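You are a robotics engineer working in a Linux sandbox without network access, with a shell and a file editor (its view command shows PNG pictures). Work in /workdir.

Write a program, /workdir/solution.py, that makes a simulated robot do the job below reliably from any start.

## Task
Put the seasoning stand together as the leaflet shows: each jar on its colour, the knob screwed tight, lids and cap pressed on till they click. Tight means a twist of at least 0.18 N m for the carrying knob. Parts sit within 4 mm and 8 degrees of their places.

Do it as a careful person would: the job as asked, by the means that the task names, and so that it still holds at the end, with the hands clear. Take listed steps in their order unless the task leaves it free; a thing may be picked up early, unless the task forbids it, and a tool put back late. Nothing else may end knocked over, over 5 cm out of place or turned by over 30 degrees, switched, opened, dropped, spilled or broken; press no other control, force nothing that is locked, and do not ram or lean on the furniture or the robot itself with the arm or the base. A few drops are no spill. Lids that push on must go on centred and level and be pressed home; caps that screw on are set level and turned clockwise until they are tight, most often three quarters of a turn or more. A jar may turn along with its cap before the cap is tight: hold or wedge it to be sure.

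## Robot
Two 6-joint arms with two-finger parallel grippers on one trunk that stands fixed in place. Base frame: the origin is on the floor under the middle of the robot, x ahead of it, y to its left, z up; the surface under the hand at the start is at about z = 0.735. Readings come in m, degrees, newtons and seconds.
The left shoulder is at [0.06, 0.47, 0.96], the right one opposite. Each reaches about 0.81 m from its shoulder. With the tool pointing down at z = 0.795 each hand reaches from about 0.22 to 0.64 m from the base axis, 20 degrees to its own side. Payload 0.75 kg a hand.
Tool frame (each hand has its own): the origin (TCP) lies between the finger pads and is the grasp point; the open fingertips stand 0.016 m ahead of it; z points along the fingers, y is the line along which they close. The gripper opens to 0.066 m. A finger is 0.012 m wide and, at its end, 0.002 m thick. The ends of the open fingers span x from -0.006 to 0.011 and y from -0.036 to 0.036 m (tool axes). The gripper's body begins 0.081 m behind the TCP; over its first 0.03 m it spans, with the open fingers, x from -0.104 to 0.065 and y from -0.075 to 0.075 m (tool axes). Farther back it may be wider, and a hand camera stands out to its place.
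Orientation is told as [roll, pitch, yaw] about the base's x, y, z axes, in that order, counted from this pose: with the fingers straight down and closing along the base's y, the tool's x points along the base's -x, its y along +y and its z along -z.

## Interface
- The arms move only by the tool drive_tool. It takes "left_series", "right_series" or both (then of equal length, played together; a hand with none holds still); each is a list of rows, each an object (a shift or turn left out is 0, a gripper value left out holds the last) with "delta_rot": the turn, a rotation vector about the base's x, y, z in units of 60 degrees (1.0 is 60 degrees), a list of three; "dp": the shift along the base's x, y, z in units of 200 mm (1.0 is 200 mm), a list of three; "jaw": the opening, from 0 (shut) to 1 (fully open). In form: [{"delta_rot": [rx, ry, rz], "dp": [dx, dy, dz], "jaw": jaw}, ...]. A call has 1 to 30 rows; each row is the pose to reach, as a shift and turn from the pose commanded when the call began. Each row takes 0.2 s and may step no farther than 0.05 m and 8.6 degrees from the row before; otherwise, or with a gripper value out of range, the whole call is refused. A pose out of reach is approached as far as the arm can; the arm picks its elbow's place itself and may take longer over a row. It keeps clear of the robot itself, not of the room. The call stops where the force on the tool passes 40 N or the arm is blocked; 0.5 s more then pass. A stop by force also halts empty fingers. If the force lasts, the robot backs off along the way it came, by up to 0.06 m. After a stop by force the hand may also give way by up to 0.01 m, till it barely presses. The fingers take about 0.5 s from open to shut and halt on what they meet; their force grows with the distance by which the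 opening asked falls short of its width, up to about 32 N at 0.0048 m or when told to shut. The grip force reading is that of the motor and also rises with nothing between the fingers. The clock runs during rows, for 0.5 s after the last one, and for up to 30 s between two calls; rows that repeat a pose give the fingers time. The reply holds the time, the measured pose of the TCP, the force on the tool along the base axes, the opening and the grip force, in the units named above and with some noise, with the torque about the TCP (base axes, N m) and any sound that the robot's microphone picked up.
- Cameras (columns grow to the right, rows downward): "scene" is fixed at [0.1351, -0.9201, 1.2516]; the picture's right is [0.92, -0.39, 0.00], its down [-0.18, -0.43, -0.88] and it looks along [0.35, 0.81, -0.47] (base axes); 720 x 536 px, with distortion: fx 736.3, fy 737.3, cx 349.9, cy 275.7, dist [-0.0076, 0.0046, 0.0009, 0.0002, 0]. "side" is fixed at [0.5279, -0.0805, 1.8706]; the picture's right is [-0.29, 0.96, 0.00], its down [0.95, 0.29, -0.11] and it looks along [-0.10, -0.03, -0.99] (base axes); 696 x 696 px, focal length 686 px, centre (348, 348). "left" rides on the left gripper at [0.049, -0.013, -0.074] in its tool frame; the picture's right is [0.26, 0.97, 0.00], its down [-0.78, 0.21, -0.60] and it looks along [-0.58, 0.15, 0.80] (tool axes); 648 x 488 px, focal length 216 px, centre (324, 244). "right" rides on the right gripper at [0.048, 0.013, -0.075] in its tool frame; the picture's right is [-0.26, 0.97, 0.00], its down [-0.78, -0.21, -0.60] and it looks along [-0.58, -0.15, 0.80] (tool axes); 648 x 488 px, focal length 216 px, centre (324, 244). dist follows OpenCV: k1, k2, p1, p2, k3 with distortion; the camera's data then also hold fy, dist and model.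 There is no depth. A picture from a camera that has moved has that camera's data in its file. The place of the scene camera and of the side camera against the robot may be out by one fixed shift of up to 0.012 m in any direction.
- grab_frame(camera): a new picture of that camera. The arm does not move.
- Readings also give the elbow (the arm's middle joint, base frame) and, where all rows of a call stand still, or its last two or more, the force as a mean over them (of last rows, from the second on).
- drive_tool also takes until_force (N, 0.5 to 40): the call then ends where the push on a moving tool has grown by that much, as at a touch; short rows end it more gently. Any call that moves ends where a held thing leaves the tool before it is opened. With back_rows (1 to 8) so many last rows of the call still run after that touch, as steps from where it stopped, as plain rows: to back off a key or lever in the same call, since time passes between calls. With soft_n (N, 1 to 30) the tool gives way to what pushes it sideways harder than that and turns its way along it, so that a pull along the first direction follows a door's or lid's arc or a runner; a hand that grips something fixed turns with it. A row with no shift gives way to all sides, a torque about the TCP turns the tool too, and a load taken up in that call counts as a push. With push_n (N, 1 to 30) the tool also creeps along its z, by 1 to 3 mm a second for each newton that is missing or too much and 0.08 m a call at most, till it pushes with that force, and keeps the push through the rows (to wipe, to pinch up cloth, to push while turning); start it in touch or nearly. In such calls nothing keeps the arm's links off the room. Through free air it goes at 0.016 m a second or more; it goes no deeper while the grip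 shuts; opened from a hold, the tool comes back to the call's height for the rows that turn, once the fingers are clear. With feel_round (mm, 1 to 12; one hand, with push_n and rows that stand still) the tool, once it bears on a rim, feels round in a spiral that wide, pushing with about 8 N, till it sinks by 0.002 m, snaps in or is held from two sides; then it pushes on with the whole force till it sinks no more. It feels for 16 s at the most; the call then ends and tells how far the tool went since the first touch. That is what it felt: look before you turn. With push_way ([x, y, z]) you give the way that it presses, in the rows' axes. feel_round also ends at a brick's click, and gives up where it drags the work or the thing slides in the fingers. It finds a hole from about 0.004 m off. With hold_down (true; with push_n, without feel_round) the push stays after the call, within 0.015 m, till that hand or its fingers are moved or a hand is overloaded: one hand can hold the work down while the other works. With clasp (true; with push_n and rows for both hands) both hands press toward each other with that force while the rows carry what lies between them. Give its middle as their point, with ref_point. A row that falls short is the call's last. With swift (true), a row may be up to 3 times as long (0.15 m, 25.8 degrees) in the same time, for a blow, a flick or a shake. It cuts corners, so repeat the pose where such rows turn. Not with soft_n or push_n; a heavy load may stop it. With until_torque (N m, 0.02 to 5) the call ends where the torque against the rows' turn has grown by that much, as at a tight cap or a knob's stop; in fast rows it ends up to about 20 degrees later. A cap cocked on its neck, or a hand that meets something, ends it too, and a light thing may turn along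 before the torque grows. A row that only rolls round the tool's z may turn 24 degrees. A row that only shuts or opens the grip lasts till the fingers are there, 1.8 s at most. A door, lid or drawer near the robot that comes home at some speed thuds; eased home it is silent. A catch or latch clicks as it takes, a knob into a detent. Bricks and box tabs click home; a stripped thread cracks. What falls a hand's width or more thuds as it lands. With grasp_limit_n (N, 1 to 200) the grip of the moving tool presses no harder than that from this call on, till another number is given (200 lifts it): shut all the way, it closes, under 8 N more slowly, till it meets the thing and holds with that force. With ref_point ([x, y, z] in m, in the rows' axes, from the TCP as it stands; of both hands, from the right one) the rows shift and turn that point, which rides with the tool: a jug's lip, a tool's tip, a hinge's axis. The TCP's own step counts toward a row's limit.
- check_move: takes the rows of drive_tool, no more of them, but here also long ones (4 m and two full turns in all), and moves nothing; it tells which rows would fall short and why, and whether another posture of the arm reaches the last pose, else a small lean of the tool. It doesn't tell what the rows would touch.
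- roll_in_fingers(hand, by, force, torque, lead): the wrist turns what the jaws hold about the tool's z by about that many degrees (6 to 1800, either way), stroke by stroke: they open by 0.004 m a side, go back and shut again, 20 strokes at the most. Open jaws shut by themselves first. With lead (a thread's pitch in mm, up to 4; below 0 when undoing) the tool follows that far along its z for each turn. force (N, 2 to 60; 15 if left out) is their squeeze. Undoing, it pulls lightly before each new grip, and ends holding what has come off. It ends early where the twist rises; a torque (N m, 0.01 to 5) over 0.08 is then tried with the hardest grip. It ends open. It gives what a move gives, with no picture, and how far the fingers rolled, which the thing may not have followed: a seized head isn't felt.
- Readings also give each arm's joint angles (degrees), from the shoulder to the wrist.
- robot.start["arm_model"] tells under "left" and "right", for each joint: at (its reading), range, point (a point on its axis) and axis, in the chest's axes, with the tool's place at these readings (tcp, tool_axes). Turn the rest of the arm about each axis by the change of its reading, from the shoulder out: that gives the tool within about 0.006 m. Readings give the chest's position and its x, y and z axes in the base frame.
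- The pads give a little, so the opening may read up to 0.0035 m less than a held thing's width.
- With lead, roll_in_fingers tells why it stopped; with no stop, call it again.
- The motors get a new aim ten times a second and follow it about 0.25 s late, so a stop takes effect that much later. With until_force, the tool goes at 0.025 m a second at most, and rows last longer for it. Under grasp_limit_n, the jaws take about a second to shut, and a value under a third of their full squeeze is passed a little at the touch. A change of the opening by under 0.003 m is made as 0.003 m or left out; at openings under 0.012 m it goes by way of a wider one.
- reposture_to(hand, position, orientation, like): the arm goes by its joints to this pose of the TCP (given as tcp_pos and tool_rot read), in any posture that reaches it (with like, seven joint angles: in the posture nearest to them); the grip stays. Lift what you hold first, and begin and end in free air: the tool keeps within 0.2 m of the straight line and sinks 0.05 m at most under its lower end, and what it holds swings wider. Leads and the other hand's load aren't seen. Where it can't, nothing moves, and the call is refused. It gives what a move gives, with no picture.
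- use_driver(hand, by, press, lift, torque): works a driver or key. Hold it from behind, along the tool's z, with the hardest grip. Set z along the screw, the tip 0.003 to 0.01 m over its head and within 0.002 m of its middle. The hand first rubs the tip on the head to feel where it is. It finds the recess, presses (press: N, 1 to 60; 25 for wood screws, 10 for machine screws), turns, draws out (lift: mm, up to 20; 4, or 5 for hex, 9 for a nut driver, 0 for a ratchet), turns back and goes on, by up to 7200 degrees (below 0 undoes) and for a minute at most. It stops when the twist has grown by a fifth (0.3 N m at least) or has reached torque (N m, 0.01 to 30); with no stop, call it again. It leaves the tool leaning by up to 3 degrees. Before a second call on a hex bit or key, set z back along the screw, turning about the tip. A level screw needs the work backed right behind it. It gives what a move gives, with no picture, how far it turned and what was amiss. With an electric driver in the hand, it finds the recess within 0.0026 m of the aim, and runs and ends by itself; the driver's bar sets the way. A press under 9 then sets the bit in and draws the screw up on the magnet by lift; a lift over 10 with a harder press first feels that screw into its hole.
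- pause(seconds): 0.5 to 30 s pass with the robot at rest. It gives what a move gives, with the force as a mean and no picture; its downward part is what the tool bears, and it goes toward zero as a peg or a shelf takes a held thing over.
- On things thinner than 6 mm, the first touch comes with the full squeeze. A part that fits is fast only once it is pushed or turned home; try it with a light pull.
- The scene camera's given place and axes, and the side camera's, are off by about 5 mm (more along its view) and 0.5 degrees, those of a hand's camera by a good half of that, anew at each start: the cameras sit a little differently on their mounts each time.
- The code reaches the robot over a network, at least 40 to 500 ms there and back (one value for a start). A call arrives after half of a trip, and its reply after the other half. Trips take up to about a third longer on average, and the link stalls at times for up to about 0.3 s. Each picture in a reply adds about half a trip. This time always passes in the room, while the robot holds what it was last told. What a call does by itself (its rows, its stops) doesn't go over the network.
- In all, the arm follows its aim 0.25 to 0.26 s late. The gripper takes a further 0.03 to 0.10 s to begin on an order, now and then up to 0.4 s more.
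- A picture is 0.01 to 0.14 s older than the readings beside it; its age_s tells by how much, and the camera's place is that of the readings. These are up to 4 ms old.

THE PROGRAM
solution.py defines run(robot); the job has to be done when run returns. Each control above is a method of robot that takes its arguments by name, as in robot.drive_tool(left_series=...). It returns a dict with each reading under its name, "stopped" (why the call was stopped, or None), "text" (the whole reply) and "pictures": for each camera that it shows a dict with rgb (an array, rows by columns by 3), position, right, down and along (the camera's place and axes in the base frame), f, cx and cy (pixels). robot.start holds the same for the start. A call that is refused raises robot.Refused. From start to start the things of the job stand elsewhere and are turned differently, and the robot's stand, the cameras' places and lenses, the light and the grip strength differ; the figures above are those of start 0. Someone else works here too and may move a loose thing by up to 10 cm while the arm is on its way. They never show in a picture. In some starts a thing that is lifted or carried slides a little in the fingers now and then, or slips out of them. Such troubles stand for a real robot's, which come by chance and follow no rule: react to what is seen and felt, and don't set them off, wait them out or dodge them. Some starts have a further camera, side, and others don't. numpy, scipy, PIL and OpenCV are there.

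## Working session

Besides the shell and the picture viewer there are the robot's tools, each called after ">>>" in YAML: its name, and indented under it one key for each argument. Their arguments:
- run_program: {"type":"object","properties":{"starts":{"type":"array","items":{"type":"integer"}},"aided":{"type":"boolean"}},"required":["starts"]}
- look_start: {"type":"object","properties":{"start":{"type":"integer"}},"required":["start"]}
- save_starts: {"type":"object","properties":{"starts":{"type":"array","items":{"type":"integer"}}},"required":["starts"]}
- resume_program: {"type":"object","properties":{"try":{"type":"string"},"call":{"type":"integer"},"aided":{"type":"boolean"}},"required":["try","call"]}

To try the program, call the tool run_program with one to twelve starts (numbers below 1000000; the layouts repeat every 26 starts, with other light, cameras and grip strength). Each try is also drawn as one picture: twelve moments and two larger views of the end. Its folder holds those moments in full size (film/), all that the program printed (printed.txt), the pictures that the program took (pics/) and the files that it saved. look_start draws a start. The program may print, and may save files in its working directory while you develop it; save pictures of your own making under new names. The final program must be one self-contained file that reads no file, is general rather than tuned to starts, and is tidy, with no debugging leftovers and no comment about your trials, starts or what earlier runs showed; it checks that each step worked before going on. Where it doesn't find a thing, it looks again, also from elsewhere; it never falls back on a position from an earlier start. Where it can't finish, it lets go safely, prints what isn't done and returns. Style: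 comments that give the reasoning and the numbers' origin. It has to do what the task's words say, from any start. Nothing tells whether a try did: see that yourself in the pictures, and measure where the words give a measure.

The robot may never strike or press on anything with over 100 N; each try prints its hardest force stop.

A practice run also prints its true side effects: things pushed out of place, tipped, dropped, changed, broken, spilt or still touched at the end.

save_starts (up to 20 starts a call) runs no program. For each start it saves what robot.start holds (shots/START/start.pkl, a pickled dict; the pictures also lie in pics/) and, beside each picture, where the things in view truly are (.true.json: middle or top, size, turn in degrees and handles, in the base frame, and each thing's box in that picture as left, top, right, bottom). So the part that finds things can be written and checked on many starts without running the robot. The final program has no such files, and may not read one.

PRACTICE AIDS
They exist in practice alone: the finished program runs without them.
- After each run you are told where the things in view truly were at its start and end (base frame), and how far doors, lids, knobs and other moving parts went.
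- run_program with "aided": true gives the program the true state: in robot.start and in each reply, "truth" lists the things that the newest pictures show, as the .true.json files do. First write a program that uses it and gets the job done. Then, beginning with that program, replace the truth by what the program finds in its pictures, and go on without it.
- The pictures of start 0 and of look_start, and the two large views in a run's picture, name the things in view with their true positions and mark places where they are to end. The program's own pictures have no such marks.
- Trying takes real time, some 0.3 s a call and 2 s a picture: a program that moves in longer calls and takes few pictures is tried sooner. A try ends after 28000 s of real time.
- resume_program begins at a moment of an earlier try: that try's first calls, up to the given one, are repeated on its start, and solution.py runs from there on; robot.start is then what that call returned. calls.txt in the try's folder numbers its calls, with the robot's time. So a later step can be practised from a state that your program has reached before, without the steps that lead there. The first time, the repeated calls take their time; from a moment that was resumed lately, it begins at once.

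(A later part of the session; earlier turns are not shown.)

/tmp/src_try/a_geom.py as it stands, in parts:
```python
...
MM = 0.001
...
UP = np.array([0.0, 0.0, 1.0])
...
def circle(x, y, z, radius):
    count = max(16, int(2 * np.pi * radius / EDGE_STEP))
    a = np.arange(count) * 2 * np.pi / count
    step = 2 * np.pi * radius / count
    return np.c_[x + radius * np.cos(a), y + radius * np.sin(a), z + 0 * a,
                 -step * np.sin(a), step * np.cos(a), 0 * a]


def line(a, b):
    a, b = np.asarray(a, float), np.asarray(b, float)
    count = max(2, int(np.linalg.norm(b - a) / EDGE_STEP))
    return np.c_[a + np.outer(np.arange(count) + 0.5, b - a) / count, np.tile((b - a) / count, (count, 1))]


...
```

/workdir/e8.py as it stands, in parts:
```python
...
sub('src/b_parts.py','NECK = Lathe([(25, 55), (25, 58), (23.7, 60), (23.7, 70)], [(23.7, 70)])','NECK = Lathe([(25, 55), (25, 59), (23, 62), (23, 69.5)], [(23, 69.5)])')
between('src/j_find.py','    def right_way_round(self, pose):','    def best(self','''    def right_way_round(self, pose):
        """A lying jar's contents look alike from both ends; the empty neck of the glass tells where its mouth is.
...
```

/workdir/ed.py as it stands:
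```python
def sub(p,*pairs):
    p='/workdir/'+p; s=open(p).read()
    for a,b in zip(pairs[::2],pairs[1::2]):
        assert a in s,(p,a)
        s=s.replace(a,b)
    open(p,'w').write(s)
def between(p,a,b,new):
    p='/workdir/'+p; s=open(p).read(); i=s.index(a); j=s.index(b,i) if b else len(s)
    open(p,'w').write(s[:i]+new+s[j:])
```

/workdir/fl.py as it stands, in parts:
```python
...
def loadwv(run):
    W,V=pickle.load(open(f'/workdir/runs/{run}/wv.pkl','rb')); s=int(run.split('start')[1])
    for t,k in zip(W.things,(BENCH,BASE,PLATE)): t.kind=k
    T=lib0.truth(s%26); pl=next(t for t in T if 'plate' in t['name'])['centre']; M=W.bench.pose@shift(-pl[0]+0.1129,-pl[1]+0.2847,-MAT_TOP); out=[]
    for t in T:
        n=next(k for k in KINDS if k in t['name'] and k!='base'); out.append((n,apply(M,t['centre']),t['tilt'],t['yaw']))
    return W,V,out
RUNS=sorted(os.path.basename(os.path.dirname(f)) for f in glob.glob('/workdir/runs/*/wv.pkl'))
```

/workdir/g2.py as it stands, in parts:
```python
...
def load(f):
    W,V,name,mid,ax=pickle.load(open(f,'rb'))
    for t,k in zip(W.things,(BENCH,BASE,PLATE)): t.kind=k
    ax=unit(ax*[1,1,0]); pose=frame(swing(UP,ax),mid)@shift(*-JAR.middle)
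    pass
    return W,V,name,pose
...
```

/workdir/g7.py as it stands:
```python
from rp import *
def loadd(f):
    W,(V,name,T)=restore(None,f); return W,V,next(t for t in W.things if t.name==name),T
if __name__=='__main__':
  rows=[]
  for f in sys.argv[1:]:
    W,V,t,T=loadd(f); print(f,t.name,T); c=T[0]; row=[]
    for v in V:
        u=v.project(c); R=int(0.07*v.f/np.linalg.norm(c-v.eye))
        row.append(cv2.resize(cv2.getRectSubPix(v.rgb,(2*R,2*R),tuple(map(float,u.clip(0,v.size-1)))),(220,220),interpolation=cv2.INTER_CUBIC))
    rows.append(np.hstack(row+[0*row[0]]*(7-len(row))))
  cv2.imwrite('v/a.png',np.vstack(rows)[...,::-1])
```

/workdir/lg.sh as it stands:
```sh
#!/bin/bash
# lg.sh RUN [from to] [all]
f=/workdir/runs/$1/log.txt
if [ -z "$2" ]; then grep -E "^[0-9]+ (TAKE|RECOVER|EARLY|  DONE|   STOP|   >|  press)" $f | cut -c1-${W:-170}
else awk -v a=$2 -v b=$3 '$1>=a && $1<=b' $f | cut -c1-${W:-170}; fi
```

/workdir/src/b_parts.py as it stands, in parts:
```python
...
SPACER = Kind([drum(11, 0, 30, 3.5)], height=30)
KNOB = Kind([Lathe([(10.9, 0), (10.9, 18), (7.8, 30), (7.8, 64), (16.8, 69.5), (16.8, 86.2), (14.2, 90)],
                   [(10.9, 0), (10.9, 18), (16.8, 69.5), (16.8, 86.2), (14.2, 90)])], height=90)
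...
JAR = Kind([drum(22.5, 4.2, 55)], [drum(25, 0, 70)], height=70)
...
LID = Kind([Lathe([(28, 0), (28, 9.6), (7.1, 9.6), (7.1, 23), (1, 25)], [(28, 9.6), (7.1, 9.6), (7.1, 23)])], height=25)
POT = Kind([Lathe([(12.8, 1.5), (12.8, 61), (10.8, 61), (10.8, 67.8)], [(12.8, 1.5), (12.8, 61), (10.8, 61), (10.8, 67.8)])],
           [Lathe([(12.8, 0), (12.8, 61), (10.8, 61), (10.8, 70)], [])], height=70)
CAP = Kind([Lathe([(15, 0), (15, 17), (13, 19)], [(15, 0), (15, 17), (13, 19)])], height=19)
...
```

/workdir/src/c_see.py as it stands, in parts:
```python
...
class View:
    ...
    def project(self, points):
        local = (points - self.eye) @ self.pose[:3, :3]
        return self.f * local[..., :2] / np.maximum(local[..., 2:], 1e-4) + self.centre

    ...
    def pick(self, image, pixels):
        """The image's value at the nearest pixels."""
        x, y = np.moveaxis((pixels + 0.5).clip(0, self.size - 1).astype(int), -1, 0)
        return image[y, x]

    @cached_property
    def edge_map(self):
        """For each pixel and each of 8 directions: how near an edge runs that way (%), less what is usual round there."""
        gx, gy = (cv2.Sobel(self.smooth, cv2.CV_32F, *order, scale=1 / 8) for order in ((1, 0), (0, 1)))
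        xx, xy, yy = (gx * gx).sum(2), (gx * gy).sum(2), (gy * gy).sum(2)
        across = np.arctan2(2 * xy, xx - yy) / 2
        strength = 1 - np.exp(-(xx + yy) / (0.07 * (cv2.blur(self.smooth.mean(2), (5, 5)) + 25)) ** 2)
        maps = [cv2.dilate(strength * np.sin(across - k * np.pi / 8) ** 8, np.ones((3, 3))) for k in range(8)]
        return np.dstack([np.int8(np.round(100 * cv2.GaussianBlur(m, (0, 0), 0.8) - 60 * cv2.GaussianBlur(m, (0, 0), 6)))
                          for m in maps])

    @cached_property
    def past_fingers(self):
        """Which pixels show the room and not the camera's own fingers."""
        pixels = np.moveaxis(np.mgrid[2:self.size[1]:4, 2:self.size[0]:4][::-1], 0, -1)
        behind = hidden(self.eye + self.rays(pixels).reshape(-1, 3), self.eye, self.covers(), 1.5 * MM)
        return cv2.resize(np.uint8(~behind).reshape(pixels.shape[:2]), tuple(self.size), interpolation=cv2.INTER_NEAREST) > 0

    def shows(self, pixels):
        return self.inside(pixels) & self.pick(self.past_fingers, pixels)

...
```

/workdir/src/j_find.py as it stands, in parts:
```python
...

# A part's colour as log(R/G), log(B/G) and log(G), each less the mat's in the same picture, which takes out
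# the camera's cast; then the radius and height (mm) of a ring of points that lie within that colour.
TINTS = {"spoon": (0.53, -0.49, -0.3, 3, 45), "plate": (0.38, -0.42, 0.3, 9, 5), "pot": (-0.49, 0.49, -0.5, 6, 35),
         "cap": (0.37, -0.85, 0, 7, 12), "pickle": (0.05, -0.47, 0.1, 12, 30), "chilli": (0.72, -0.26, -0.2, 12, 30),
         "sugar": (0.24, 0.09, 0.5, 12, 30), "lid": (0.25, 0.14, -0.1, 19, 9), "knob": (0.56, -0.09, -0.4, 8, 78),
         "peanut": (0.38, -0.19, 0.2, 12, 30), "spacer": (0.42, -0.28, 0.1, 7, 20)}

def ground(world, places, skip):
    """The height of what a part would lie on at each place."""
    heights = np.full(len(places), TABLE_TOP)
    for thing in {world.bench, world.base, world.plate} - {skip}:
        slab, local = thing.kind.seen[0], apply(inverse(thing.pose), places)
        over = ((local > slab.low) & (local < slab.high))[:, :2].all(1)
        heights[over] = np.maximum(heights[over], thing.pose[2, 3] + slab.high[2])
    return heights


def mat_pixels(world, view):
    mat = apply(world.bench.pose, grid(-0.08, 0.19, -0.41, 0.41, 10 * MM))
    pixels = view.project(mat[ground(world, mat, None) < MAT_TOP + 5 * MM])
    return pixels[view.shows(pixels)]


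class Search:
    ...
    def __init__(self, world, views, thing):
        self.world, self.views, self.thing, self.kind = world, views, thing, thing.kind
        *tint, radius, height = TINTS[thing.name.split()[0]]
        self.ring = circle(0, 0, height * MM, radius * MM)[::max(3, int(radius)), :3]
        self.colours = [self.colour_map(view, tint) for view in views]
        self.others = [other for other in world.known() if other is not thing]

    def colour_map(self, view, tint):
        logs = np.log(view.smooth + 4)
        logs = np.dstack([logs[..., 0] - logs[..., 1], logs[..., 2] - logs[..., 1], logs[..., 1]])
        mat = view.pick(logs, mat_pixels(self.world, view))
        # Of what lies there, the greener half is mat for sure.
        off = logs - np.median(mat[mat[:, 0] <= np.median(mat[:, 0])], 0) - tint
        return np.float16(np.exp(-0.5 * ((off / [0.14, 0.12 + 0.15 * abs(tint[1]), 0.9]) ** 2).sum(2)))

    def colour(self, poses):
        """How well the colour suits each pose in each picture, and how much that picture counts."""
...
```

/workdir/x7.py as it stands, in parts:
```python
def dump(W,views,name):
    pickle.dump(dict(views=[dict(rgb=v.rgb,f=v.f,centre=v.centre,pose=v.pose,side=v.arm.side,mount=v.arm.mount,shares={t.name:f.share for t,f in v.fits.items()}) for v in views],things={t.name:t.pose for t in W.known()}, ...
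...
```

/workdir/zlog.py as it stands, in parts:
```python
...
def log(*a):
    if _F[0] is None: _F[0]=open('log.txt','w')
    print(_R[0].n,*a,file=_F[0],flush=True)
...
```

View /workdir/v/a.png

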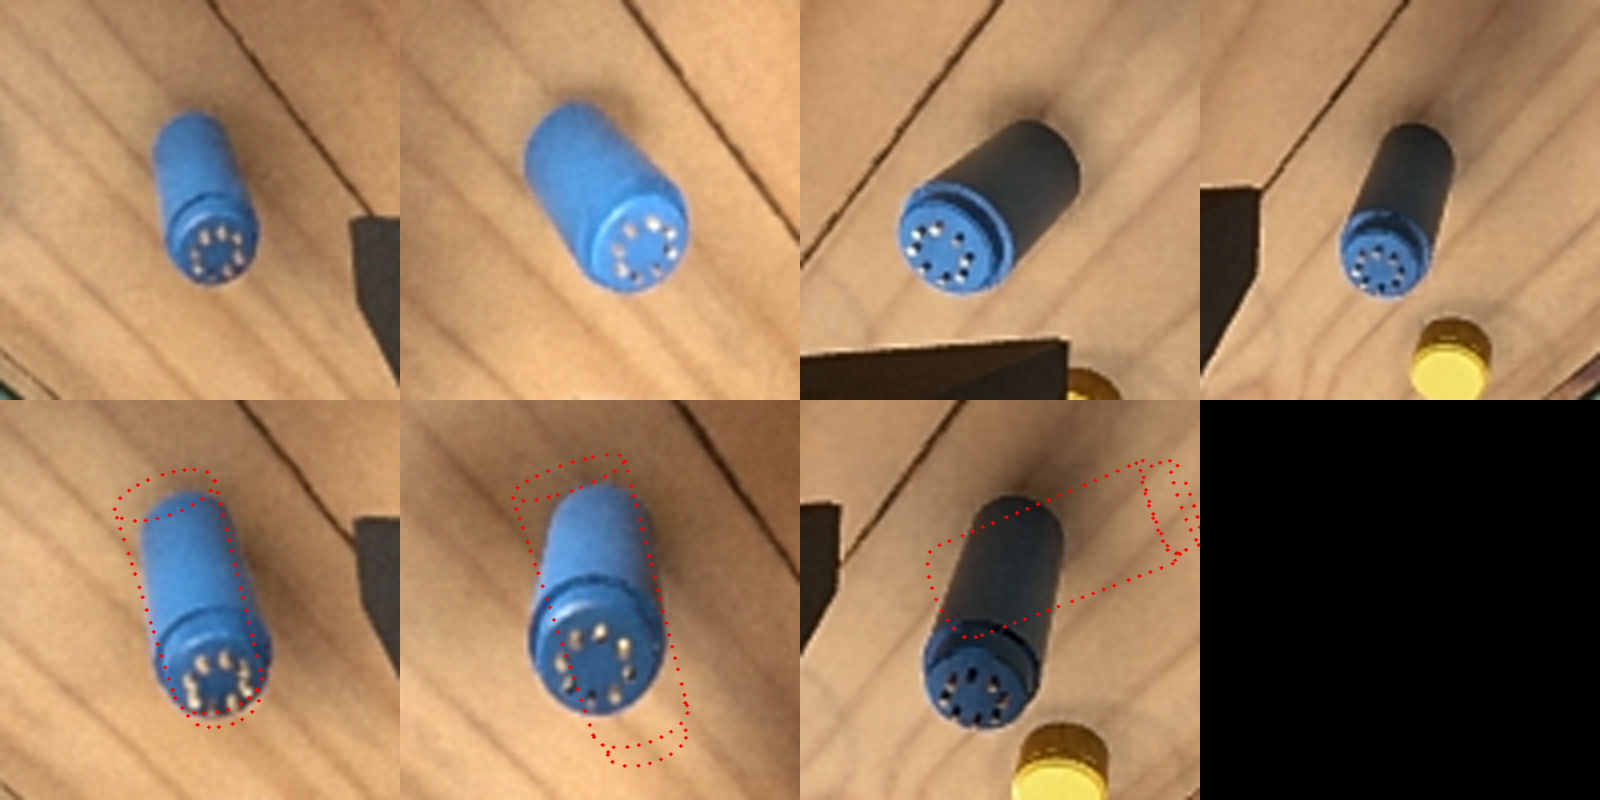

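```bash
cd /workdir; cat fl.py; ls runs/*/wv.pkl | tr '\n' ' '; ls runs/*/drop*.state; ./lg.sh 026_start214 25 60; ls sp_*.pkl
```

```text
from rp import *
def loadwv(run):
    W,V=pickle.load(open(f'/workdir/runs/{run}/wv.pkl','rb')); s=int(run.split('start')[1])
    for t,k in zip(W.things,(BENCH,BASE,PLATE)): t.kind=k
    T=lib0.truth(s%26); pl=next(t for t in T if 'plate' in t['name'])['centre']; M=W.bench.pose@shift(-pl[0]+0.1129,-pl[1]+0.2847,-MAT_TOP); out=[]
    for t in T:
        n=next(k for k in KINDS if k in t['name'] and k!='base'); out.append((n,apply(M,t['centre']),t['tilt'],t['yaw']))
    return W,V,out
RUNS=sorted(os.path.basename(os.path.dirname(f)) for f in glob.glob('/workdir/runs/*/wv.pkl'))
runs/015_start54/wv.pkl runs/015_start56/wv.pkl runs/015_start58/wv.pkl runs/015_start59/wv.pkl runs/015_start62/wv.pkl runs/015_start65/wv.pkl runs/015_start66/wv.pkl runs/015_start67/wv.pkl runs/015_start68/wv.pkl runs/015_start69/wv.pkl runs/015_start70/wv.pkl runs/015_start75/wv.pkl runs/016_start0/wv.pkl runs/016_start1/wv.pkl runs/016_start13/wv.pkl runs/016_start14/wv.pkl runs/016_start2/wv.pkl runs/016_start3/wv.pkl runs/016_start6/wv.pkl runs/016_start7/wv.pkl runs/021_start131/wv.pkl runs/021_start133/wv.pkl runs/021_start135/wv.pkl runs/021_start136/wv.pkl runs/021_start138/wv.pkl runs/021_start144/wv.pkl runs/023_start175/drop699.state
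runs/023_start178/drop809.state
runs/023_start183/drop710.state
runs/023_start188/drop1014.state
runs/023_start191/drop662.state
runs/023_start193/drop735.state
runs/023_start195/drop1477.state
runs/023_start198/drop835.state
runs/026_start214/drop880.state
runs/026_start214/drop888.state
26         look base 96/68 plate 77/408 bench 90/401
28         look base 96/651 plate 80/861 bench 99/86
30         look base 95/728 plate 90/500 bench 88/221
30   best pot 0.47
30 LOCATE pot True [653.  12. 780.] axis [0.01, -0.01, 1.0]  TRUE d[ 7.  1. -0.] tilt 0 yaw 114.0
30   best cap 0.50
30 LOCATE cap True [604. -38. 755.] axis [-0.0, 0.0, 1.0] 
30   best pickle jar 0.44
30 LOCATE pickle jar True [ 528. -453.  780.] axis [-0.01, 0.01, 1.0]  TRUE d[ 4. -1. -0.] tilt 0 yaw 177.0
30   best chilli jar 0.38
30 LOCATE chilli jar True [ 431. -378.  781.] axis [-0.0, 0.03, 1.0]  TRUE d[ 4.  1. -1.] tilt 0 yaw 170.0
30   best sugar jar 0.52
30 LOCATE sugar jar True [ 449. -465.  780.] axis [0.0, 0.0, 1.0]  TRUE d[ 4.  1. -0.] tilt 0 yaw 170.0
30   best lid 1 0.59
30 LOCATE lid 1 True [ 620. -221.  758.] axis [-0.0, 0.0, 1.0]  TRUE d[ 5.  0. -1.] tilt 0 yaw -90.0
30   best lid 2 0.56
30 LOCATE lid 2 True [ 619. -132.  758.] axis [-0.0, -0.0, 1.0]  TRUE d[ 6.  1. -1.] tilt 0 yaw -90.0
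30   best lid 3 0.49
30 LOCATE lid 3 True [ 616. -481.  755.] axis [0.02, -0.31, 0.95]  TRUE d[ 4. -0.  1.] tilt 21 yaw -71.0
30   best lid 4 0.48
30 LOCATE lid 4 True [ 638. -397.  758.] axis [0.01, 0.0, 1.0]  TRUE d[ 6. -1. -1.] tilt 0 yaw 7.0
30   best knob 0.42
30 LOCATE knob True [ 525. -242.  760.] axis [0.73, 0.68, 0.09]  TRUE d[5. 0. 0.] tilt 85 yaw -136.0
30   best peanut jar 0.42
33         look base 92/412 plate 77/116 bench 96/299
35         look base 90/447 plate 71/254 bench 97/263
37         look base 89/456 plate 69/281 bench 95/290
37   best peanut jar 0.50
37 LOCATE peanut jar True [ 320. -218.  759.] axis [-0.99, 0.15, -0.0]  TRUE d[5. 1. 1.] tilt 90 yaw 80.0
37   best spacer 0.62
37 LOCATE spacer True [ 504. -351.  760.] axis [0.0, -0.0, 1.0]  TRUE d[ 5. -1. -0.] tilt 0 yaw -95.0
37 EARLY pot cap
37 BRING pot
37 TAKE pot(z1.0): left at[ 0.  0. 55.] pitch 54 q[-39.  67.  41.  22.  19. -28.] op 41 cost 6.7 to [290.   0. 735.] z1.0
40         look base 0/0 plate 85/63 bench 96/355 pot 89/160
42         look base 0/0 plate 92/81 bench 98/348 pot 85/153
44         look base 0/0 plate 89/15 bench 95/360 pot 88/162
47         look base 0/0 plate 0/0 bench 97/387 pot 93/171
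47   held foot [48.1 -0.8 42. ] axis [-54.5   0.9 -35.4] 0.0246
47   carry cost 2.1 q [-45.  55.  67. -54.  79. 126.] op 42
50         look base 0/0 plate 0/0 bench 92/37 pot 90/170
54         look base 0/0 plate 0/0 bench 94/58 pot 86/187
54   DONE pot foot [-185.5   61.3  -10.8] tilt [ 0.7 -2.3] | base foot [-0.2  0.5  0. ] tilt [0. 0.] yaw 0.0  TRUE d[ -3. -10.   1.] tilt 0 yaw -6.0
54 BRING cap
54 TAKE cap(z1.0): right at[ 0.  0. 13.] pitch 35 q[39. 66. 43. -7. 35. 16.] op 46 cost 10.4 to [335. -60. 735.] z1.0
57         look base 95/179 plate 91/170 bench 97/230 cap 85/100
59         look base 93/284 plate 0/0 bench 92/179 cap 89/93
sp_new.pkl
sp_new2.pkl
sp_old.pkl
```

```bash
cd /workdir; export OMP_NUM_THREADS=1 OPENBLAS_NUM_THREADS=1; cat u6.py; python u6.py old new new2 | tail -30; cat > w1.py <<'E'
from fl import *
import collections
D=collections.defaultdict(list)
kinds = {"pot": POT, "cap": CAP, "pickle": JAR, "chilli": JAR, "sugar": JAR,"lid": LID, "knob": KNOB, "peanut": JAR, "spacer": SPACER}
for run in RUNS:
    W,V,T=loadwv(run)
    for v in V:
        for k in ('edge_map','past_fingers'): v.__dict__.pop(k,None)
        logs=np.log(v.smooth+4); logs=np.dstack([logs[...,0]-logs[...,1],logs[...,2]-logs[...,1],logs[...,1]]); mat=v.pick(logs,mat_pixels(W,v))
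        if len(mat)<30: continue
        m=np.median(mat[mat[:,0]<=np.median(mat[:,0])],0)
        for n,c,tilt,yaw in T:
            if n not in kinds: continue
            k=kinds[n]; *tint,r,h=TINTS[n]
            if tilt<5: p=c+(h*MM-k.height/2)*UP
            elif n in('pot','spacer','cap'): p=c
            else: continue
            d=np.linalg.norm(p-v.eye)
            pts=p+circle(0,0,0,0.5*r*MM)[:,:3]; u=v.project(pts)
            if d<0.36 and v.shows(u).all():
                D[n].append(np.r_[np.median(v.pick(logs,u),0)-m,tilt,RUNS.index(run)])
pickle.dump(dict(D),open('tints.pkl','wb'))
im=np.full((900,1500,3),255,np.uint8)
for i,(n,a) in enumerate(D.items()):
    a=np.array(a); x0,y0=(i%3)*500,(i//3)*300; cv2.putText(im,n,(x0+10,y0+20),0,0.6,(0,0,0),2); cv2.rectangle(im,(x0,y0),(x0+499,y0+299),(0,0,0))
    def P(g,c): return (int(x0+330+g*150),int(y0+150-c*130))
    cv2.line(im,P(-2,0),P(1,0),(200,200,200)); cv2.line(im,P(0,-1),P(0,1),(200,200,200))
    for r in a: cv2.circle(im,P(r[2],r[0]),2,(0,0,255),-1); cv2.circle(im,P(r[2],r[1]),2,(255,0,0),-1)
    t=TINTS[n]; cv2.circle(im,P(t[2],t[0]),7,(0,0,120),2); cv2.circle(im,P(t[2],t[1]),7,(120,0,0),2)
cv2.imwrite('v/a.png',im)
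E
time python w1.py
```

```text
import pickle,sys,numpy as np
np.set_printoptions(linewidth=200,suppress=True,precision=2)
for n in sys.argv[1:]:
    O=[o for o in pickle.load(open(f'sp_{n}.pkl','rb')) if o[6] is not None]; print(n)
    for st in('take','held','hover','peck','free'):
        S=[o for o in O if o[3]==st]; E=np.array([[*o[6][:3],o[6][3]-o[6][4]] for o in S])
        print(' ',st,len(S),'share %.2f min %.2f count %d'%(np.mean([o[4] for o in S]),min(o[4] for o in S),np.median([o[5] for o in S])),'mean',E.mean(0),'sd',E.std(0),'max',np.abs(E-np.median(E,0)).max(0))
    for o in O:
        if o[3] in('peck','free') and (abs(o[6][2]-0.4)>2.2 or abs(o[6][3]-o[6][4])>3.5): print('    ',o[0],o[1],o[3],'%.2f'%o[4],o[5],o[6])
     026_start214 780 free 0.88 42 [ 1.36  2.26 -9.75  1.08  8.  ]
     026_start218 704 peck 0.94 84 [ 0.93  1.53 -1.95  1.06  2.  ]
     026_start218 777 peck 0.95 65 [ 0.68  0.79 -1.9   1.46  1.  ]
     026_start222 935 peck 0.96 37 [ 0.1   1.97 -2.23  0.67  2.  ]
     026_start223 729 peck 0.92 35 [ 2.92 -2.5   0.26  4.96  1.  ]
     026_start236 841 peck 0.86 28 [  1.51  -3.22 -10.05  13.42   5.  ]
     026_start236 844 free 0.83 46 [ 1.14 -1.07 -2.24  4.25  6.  ]
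new
  take 423 share 0.86 min 0.70 count 111 mean [ 0.9  -0.36  0.65  0.56] sd [1.89 0.89 0.68 0.56] max [6.62 3.52 5.78 4.73]
  held 282 share 0.88 min 0.74 count 122 mean [ 0.56 -0.15  0.45  0.24] sd [1.47 0.81 0.68 0.73] max [6.53 3.61 2.63 6.68]
  hover 534 share 0.88 min 0.69 count 106 mean [ 0.24  0.02  0.46 -0.02] sd [0.93 0.78 0.71 0.76] max [3.73 3.38 2.56 5.8 ]
  peck 281 share 0.87 min 0.69 count 98 mean [0.16 0.04 0.53 0.12] sd [0.94 0.76 0.77 1.02] max [ 3.69  3.24  3.16 10.26]
  free 141 share 0.81 min 0.66 count 82 mean [ 0.16 -0.12  0.28  0.12] sd [0.97 0.69 1.34 1.23] max [ 3.64  3.24 10.42 12.49]
     022_start153 882 peck 0.83 92 [-0.47  0.99  2.76  2.18  1.  ]
     022_start153 893 peck 0.86 64 [0.24 0.07 2.63 3.94 2.  ]
     022_start158 760 peck 0.87 53 [ 1.04 -2.67 -1.83  2.34  2.  ]
     022_start169 748 peck 0.76 88 [-0.44  0.31  3.74 11.24  1.  ]
     025_start200 715 free 0.72 96 [ 3.79 -3.37 -9.81  0.79 13.  ]
     025_start206 820 peck 0.74 61 [ 0.73 -0.65 -2.38  3.57  3.  ]
     026_start214 780 free 0.80 73 [ 1.28  2.09 -9.72  1.55  8.  ]
     026_start236 844 free 0.90 74 [ 1.79 -2.08 -2.68  4.54  6.  ]
new2
  take 423 share 0.86 min 0.69 count 110 mean [ 0.9  -0.37  0.64  0.56] sd [1.89 0.9  0.68 0.55] max [6.63 3.68 5.7  4.7 ]
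  held 282 share 0.88 min 0.72 count 138 mean [ 0.56 -0.15  0.46  0.24] sd [1.47 0.73 0.61 0.68] max [6.5  3.38 1.96 4.67]
  hover 534 share 0.87 min 0.68 count 121 mean [ 0.24  0.02  0.47 -0.02] sd [0.89 0.63 0.56 0.68] max [3.72 2.03 2.27 2.75]
  peck 281 share 0.87 min 0.68 count 113 mean [0.18 0.03 0.52 0.07] sd [0.91 0.64 0.57 0.79] max [3.67 2.81 2.02 2.77]
  free 141 share 0.81 min 0.66 count 82 mean [ 0.18 -0.12  0.28  0.13] sd [0.96 0.69 1.34 1.24] max [ 3.62  3.25 10.39 12.5 ]
     025_start200 715 free 0.72 97 [ 3.8  -3.38 -9.79  0.78 13.  ]
     026_start214 780 free 0.79 73 [ 1.26  2.09 -9.76  1.55  8.  ]
     026_start236 844 free 0.92 76 [ 1.64 -1.89 -2.66  4.34  6.  ]
real	0m9.742s
user	0m6.705s
sys	0m1.059s
```

View /workdir/v/a.png

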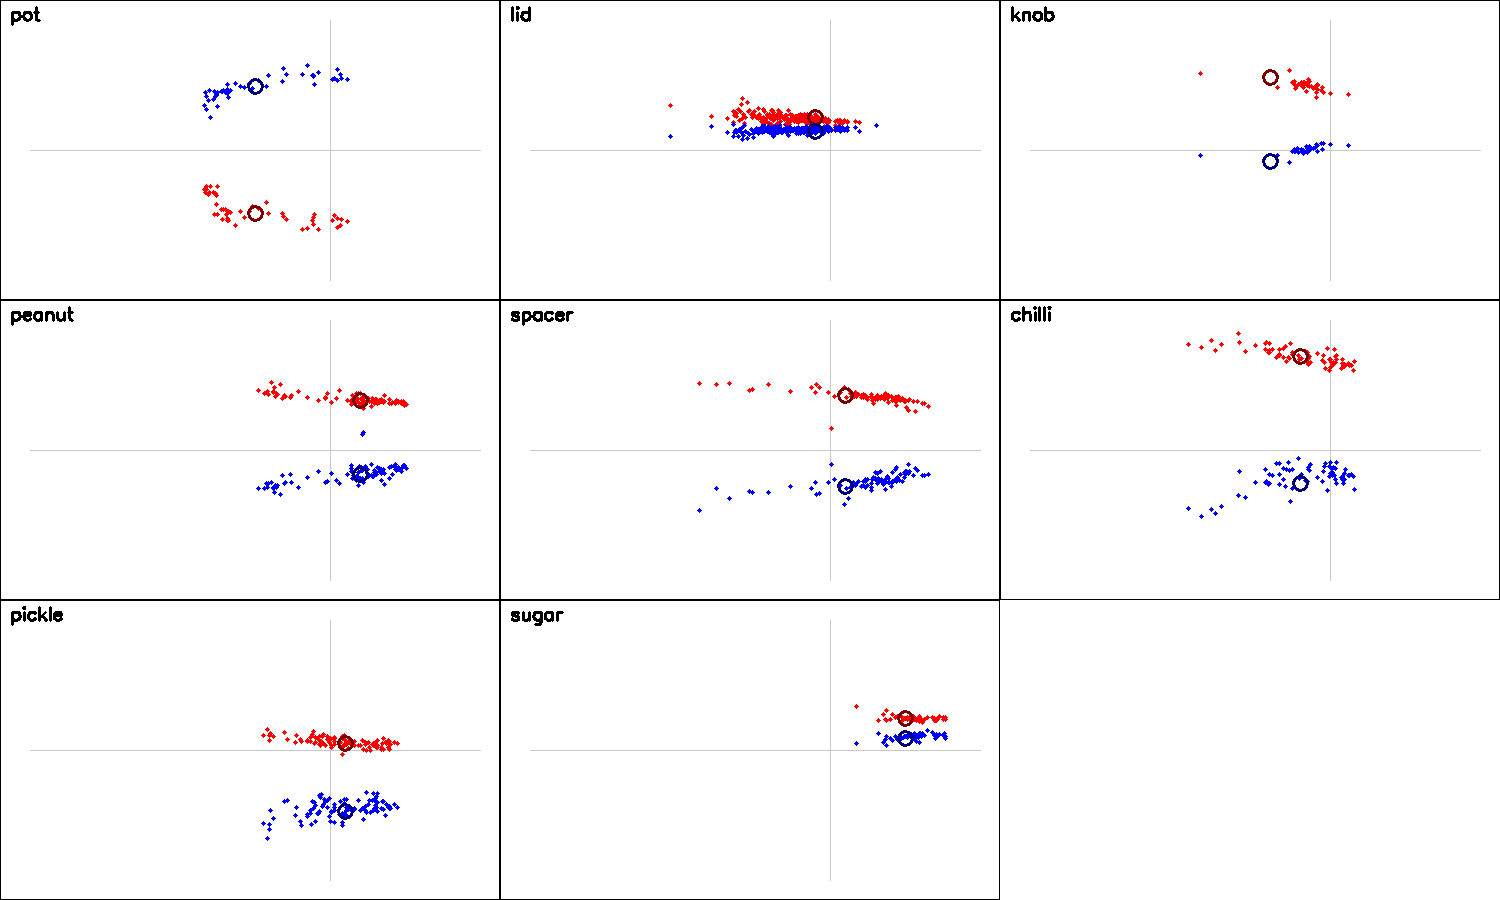

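```bash
cd /workdir; export OMP_NUM_THREADS=1 OPENBLAS_NUM_THREADS=1; cat > w2.py <<'E'
from g7 import *
D=pickle.load(open('tints.pkl','rb'))
for n,a in D.items():
    a=np.array(a); A=np.c_[a[:,2]-TINTS[n][2],np.ones(len(a))]; c=np.linalg.lstsq(A,a[:,:2],rcond=None)[0]
    r=a[:,:2]-np.outer(A[:,0],[-0.13,0.2])
    print(n,len(a),'slope',c[0],'at',c[1],'sd',(a[:,:2]-A@c).std(0),'| common: median',np.median(r,0),'sd',r.std(0),'G',np.percentile(a[:,2],[2,50,98]),TINTS[n][:3])
for f in ['runs/026_start214/drop880.state','runs/026_start214/drop888.state']:
    W,V,t,T=loadd(f)
    for v in V:
        logs=np.log(v.smooth+4); logs=np.dstack([logs[...,0]-logs[...,1],logs[...,2]-logs[...,1],logs[...,1]]); mat=v.pick(logs,mat_pixels(W,v)); m=np.median(mat[mat[:,0]<=np.median(mat[:,0])],0)
        print([ (np.median(v.pick(logs,v.project(T[0]+circle(0,0,(z-35)*MM,4*MM)[:,:3])),0)-m).round(2).tolist() for z in (15,35,55,66)])
E
python w2.py
```

```text
pot 50 slope [-0.2  0.2] at [-0.5  0.5] sd [0.1 0. ] | common: median [-0.5  0.5] sd [0.1 0. ] G [-0.8 -0.6  0.1] (-0.49, 0.49, -0.5)
lid 278 slope [-0.1  0. ] at [0.2 0.2] sd [0. 0.] | common: median [0.2 0.2] sd [0. 0.] G [-0.6 -0.2  0.1] (0.25, 0.14, -0.1)
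knob 38 slope [-0.2  0.1] at [ 0.5 -0. ] sd [0. 0.] | common: median [ 0.5 -0. ] sd [0. 0.] G [-0.5 -0.2  0. ] (0.56, -0.09, -0.4)
peanut 94 slope [-0.1  0.2] at [ 0.4 -0.2] sd [0.  0.1] | common: median [ 0.4 -0.2] sd [0.  0.1] G [-0.4  0.2  0.5] (0.38, -0.19, 0.2)
spacer 92 slope [-0.1  0.1] at [ 0.4 -0.3] sd [0. 0.] | common: median [ 0.4 -0.3] sd [0. 0.] G [-0.7  0.3  0.6] (0.42, -0.28, 0.1)
chilli 72 slope [-0.2  0.2] at [ 0.7 -0.2] sd [0.  0.1] | common: median [ 0.7 -0.2] sd [0.  0.1] G [-0.8 -0.1  0.2] (0.72, -0.26, -0.2)
pickle 105 slope [-0.1  0.1] at [ 0.1 -0.5] sd [0.  0.1] | common: median [ 0.1 -0.5] sd [0.  0.1] G [-0.4  0.1  0.4] (0.05, -0.47, 0.1)
sugar 54 slope [-0.1  0.1] at [0.2 0.1] sd [0. 0.] | common: median [0.3 0.1] sd [0. 0.] G [0.3 0.6 0.8] (0.24, 0.09, 0.5)
[[-0.30000001192092896, 0.5099999904632568, 0.09000000357627869], [-0.33000001311302185, 0.5199999809265137, 0.019999999552965164], [0.03999999910593033, 0.4000000059604645, -0.14000000059604645], [0.07999999821186066, 0.38999998569488525, -0.28999999165534973]]
[[-0.33000001311302185, 0.5, 0.15000000596046448], [-0.36000001430511475, 0.5099999904632568, 0.15000000596046448], [-0.1899999976158142, 0.46000000834465027, 0.20999999344348907], [-0.10000000149011612, 0.44999998807907104, 0.18000000715255737]]
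[[0.20000000298023224, 0.11999999731779099, -0.6600000262260437], [0.17000000178813934, 0.17000000178813934, -0.6399999856948853], [-0.3100000023841858, 0.550000011920929, -0.10999999940395355], [-0.25, 0.49000000953674316, 0.2199999988079071]]
[[0.18000000715255737, 0.15000000596046448, -0.8199999928474426], [0.15000000596046448, 0.18000000715255737, -0.8399999737739563], [-0.1899999976158142, 0.49000000953674316, -0.5199999809265137], [-0.1599999964237213, 0.49000000953674316, 0.019999999552965164]]
[[-0.3799999952316284, 0.5199999809265137, 0.07999999821186066], [-0.41999998688697815, 0.5400000214576721, 0.019999999552965164], [-0.15000000596046448, 0.4699999988079071, 0.03999999910593033], [0.15000000596046448, 0.3100000023841858, -0.3400000035762787]]
[[-0.23999999463558197, 0.5099999904632568, -0.17000000178813934], [-0.3400000035762787, 0.5299999713897705, -0.25999999046325684], [-0.10000000149011612, 0.46000000834465027, -0.3100000023841858], [-0.09000000357627869, 0.44999998807907104, -0.3100000023841858]]
[[0.10000000149011612, 0.1899999976158142, -1.0099999904632568], [0.07000000029802322, 0.18000000715255737, -0.9599999785423279], [-0.15000000596046448, 0.3400000035762787, -1.0700000524520874], [-0.17000000178813934, 0.4399999976158142, -0.6899999976158142]]
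```

```bash
cd /workdir; export OMP_NUM_THREADS=1 OPENBLAS_NUM_THREADS=1; sed -i 's/^D=pickle/np.set_printoptions(precision=2)\nD=pickle/; s/\[-0.13,0.2\]/[-0.12,0.13]/' w2.py; python w2.py | head -8; (python f6.py 0 > f6_old0.txt 2>&1 &); (python f6.py 1 > f6_old1.txt 2>&1 &); sleep 120; cat f6_old0.txt f6_old1.txt
```

```text
pot 50 slope [-0.2   0.21] at [-0.47  0.48] sd [0.07 0.05] | common: median [-0.48  0.48] sd [0.08 0.06] G [-0.83 -0.65  0.08] (-0.49, 0.49, -0.5)
lid 278 slope [-0.08  0.02] at [0.23 0.16] sd [0.02 0.02] | common: median [0.23 0.17] sd [0.03 0.03] G [-0.63 -0.2   0.1 ] (0.25, 0.14, -0.1)
knob 38 slope [-0.18  0.12] at [ 0.54 -0.03] sd [0.03 0.02] | common: median [ 0.53 -0.03] sd [0.03 0.02] G [-0.48 -0.15  0.04] (0.56, -0.09, -0.4)
peanut 94 slope [-0.1   0.16] at [ 0.39 -0.18] sd [0.03 0.06] | common: median [ 0.38 -0.18] sd [0.03 0.06] G [-0.42  0.22  0.49] (0.38, -0.19, 0.2)
spacer 92 slope [-0.11  0.14] at [ 0.42 -0.26] sd [0.04 0.04] | common: median [ 0.43 -0.26] sd [0.04 0.04] G [-0.69  0.32  0.62] (0.42, -0.28, 0.1)
chilli 72 slope [-0.19  0.21] at [ 0.72 -0.22] sd [0.04 0.08] | common: median [ 0.72 -0.22] sd [0.04 0.08] G [-0.83 -0.15  0.15] (0.72, -0.26, -0.2)
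pickle 105 slope [-0.1   0.12] at [ 0.06 -0.45] sd [0.03 0.06] | common: median [ 0.06 -0.46] sd [0.03 0.06] G [-0.4  0.1  0.4] (0.05, -0.47, 0.1)
sugar 54 slope [-0.07  0.08] at [0.25 0.1 ] sd [0.02 0.02] | common: median [0.25 0.09] sd [0.02 0.02] G [0.33 0.57 0.77] (0.24, 0.09, 0.5)
```

```bash
cd /workdir; W=200 ./lg.sh 026_start214 862 892 | head -50; W=200 ./lg.sh 026_start214 60 75; cat f6_old0.txt f6_old1.txt
```

```text
862       circled 1.5 [-0.5  3.7 -6.9] F [ 2. -2.  1.]
864         look base 82/201 plate 87/270 bench 95/166 spoon 4 87/59
864   in base [ 0.5  1.  -5.2] foot [12.   0.8 70.5] axis [ -6.8  -0.7 -83.1]
868         look base 76/363 plate 79/318 bench 96/249 spoon 4 75/45
868   DONE spoon 4 foot [-34.3 107.6   9.8] tilt [-0.   0.6] yaw -0.3 | base foot [-3.7 -2.4  0. ] tilt [0. 0.] yaw 0.3  TRUE d[ 5. -2. -1.] tilt 0 yaw -90.0
868 BRING pot
868 TAKE pot(z1.0): right at[ 0.  0. 61.] pitch 14 q[63. 36. 88.  4. 39.  3.] op 41 cost 4.1 to [428. -57. 758.] z1.0
871         look base 85/219 plate 97/227 bench 93/282 pot 36/133
871 RECOVER the pot isn't seen where it was ['pot']
873         look base 80/348 plate 84/262 bench 93/417
875         look base 72/433 plate 75/346 bench 96/419
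878         look base 79/543 plate 80/261 bench 96/558
880         look base 78/448 plate 81/171 bench 96/505
880   best pot 0.20
883         look base 85/292 plate 96/269 bench 91/358
885         look base 83/338 plate 96/294 bench 96/329
888         look base 81/336 plate 94/157 bench 93/411
888   best pot 0.27
888 LOCATE pot False
891         look base 77/405 plate 86/331 bench 99/357
61         look base 90/194 plate 0/0 bench 92/113 cap 84/103
68         look base 99/84 plate 95/157 bench 97/174 cap 87/118
68   held foot [10.7  0.2 16.8] axis [-37.   -0.5 -53. ] 0.0281
68   carry cost 5.3 q [  41.   50.   79.   44.   64. -124.] op 45
70         look base 92/242 plate 0/0 bench 95/96 cap 85/119
75         look base 92/373 plate 0/0 bench 95/122 cap 91/120
75   DONE cap foot [-138.9   -4.4   -9.1] tilt [-0.2  0.8] | base foot [-0.   0.7  0. ] tilt [0. 0.] yaw 0.0 
75 BRING spacer
75 TAKE spacer(z1.0): right at[ 0.  0. 19.] pitch 7 q[13. 34. 98.  3. 40. -1.] op 38 cost 2.5 to [475. -55. 766.] z1.0
```

```bash
cd /workdir; export OMP_NUM_THREADS=1 OPENBLAS_NUM_THREADS=1; cp -r src src_bak8; cat > e1.py <<'E'
from ed import *
between('src/j_find.py',"# A part's colour as log(R/G)","def ground(",'''# A part's colour as log(R/G), log(B/G) and log(G), each less the mat's in the same picture, which takes out the
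# camera's cast; how far the first may vary; then the radius and height (mm) of a ring of points that lie within that colour.
# The wooden table throws an orange light, which turns the blue pot's shaded side grey: so that ring lies under its top.
TINTS = {"spoon": (0.53, -0.49, -0.3, 0.14, 3, 45), "plate": (0.38, -0.42, 0.3, 0.14, 9, 5),
         "pot": (-0.35, 0.46, -0.4, 0.3, 6, 55), "cap": (0.37, -0.85, 0, 0.14, 7, 12),
         "pickle": (0.06, -0.46, 0.1, 0.14, 12, 30), "chilli": (0.72, -0.22, -0.2, 0.14, 12, 30),
         "sugar": (0.25, 0.09, 0.5, 0.14, 12, 30), "peanut": (0.38, -0.18, 0.2, 0.14, 12, 30),
         "lid": (0.23, 0.17, -0.1, 0.14, 19, 9), "knob": (0.55, -0.06, -0.4, 0.14, 8, 78),
         "spacer": (0.43, -0.26, 0.1, 0.14, 7, 20)}
SHADE = np.array([-0.12, 0.13, 0])  # for the same reason, all colours grow warmer as log(G) falls


''')
sub('src/j_find.py','''        *tint, radius, height = TINTS''','''        *tint, leeway_red, radius, height = TINTS''',
'self.colour_map(view, tint) for','self.colour_map(view, tint, leeway_red) for',
'def colour_map(self, view, tint):','def colour_map(self, view, tint, leeway_red):',
'''        return np.float16(np.exp(-0.5 * ((off / [0.14, 0.12''','''        off -= off[..., 2:] * SHADE
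        return np.float16(np.exp(-0.5 * ((off / [leeway_red, 0.12''')
E
python e1.py; cat ed.py; python u10.py runs/026_start214/drop880.state runs/026_start214/drop888.state | grep -v tint; cat f6_old0.txt f6_old1.txt
```

```text
def sub(p,*pairs):
    p='/workdir/'+p; s=open(p).read()
    for a,b in zip(pairs[::2],pairs[1::2]):
        assert a in s,(p,a)
        s=s.replace(a,b)
    open(p,'w').write(s)
def between(p,a,b,new):
    p='/workdir/'+p; s=open(p).read(); i=s.index(a); j=s.index(b,i) if b else len(s)
    open(p,'w').write(s[:i]+new+s[j:])
runs/026_start214/drop880.state 0.46501269253420047 [-0.23 -1.34  0.2 ] [ 0. -0.  1.]
 colour [0.57 0.62 0.76 0.66] w [0.95 1.   0.96 0.9 ] outline [0.52 0.52 0.59 0.58]
runs/026_start214/drop888.state 0.4576446717470049 [-0.26 -1.2   0.21] [ 0.   -0.01  1.  ]
 colour [0.73 0.7  0.67] w [1. 1. 1.] outline [0.51 0.52 0.56]
```

```bash
cd /workdir; ps aux | grep f6 | head; free -m; cat f6_old0.txt f6_old1.txt
```

```text
agent    22887  0.0  0.0   4320  2640 ?        S    06:16   0:00 grep f6
               total        used        free      shared  buff/cache   available
Mem:            3984         774        2648          13         858        3210
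Swap:              0           0           0
```

```bash
cd /workdir; export OMP_NUM_THREADS=1 OPENBLAS_NUM_THREADS=1; sleep 45; cat f6_old0.txt f6_old1.txt; pkill -f f6.py; (python f6.py 0 > f6_new0.txt 2>&1 &); (python f6.py 1 > f6_new1.txt 2>&1 &); sleep 500; cat f6_new0.txt f6_new1.txt
```

```text
015_start54 pot 0.48/1 cap 0.49/-1 pic 0.46/2 chi 0.40/0 sug 0.51/5L lid 0.55/1 lid 0.54/1 lid 0.47/3 lid 0.46/1 kno 0.47/1 pea 0.45/1 spa 0.54/1 | false chi 0.26 pea 0.21 spa 0.33 217s
015_start56 pot 0.40/0 cap 0.45/-1 pic 0.45/3 chi 0.41/1 sug 0.48/4L lid 0.61/0 lid 0.59/1 lid 0.56/1 lid 0.51/2 kno 0.50/0 pea 0.51/1 spa 0.52/1L | false pic 0.28 sug 0.29 pea 0.24 spa 0.31 215s
015_start54 pot 0.53/1 cap 0.38/-1 pic 0.48/2 chi 0.43/1 sug 0.52/5L lid 0.53/1 lid 0.52/1 lid 0.48/3 lid 0.45/1 kno 0.51/0 pea 0.50/2 spa 0.59/0 | false chi 0.23 sug 0.24 kno 0.21 pea 0.24 spa 0.33 205s
015_start58 pot 0.45/1 cap 0.50/-1 pic 0.46/2 chi 0.39/2 sug 0.59/2 lid 0.57/1 lid 0.54/0 lid 0.51/1 lid 0.49/1 kno 0.39/0L pea 0.44/1L spa 0.63/1 | false pot 0.29 sug 0.25 kno 0.21 pea 0.26 spa 0.34 221s
015_start56 pot 0.48/0 cap 0.36/-1 pic 0.46/3 chi 0.43/2 sug 0.47/4L lid 0.57/1 lid 0.57/0 lid 0.55/1 lid 0.52/2 kno 0.56/0 pea 0.51/1 spa 0.54/0L | false pic 0.28 chi 0.22 sug 0.31 kno 0.22 pea 0.26 spa 0.32 214s
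015_start59 pot 0.47/0 cap 0.52/-1 pic 0.47/1 chi 0.41/0 sug 0.55/2 lid 0.54/0 lid 0.54/3 lid 0.54/1 lid 0.47/1 kno 0.49/1 pea 0.50/1 spa 0.50/0 | false sug 0.25 pea 0.33 spa 0.26 214s
```

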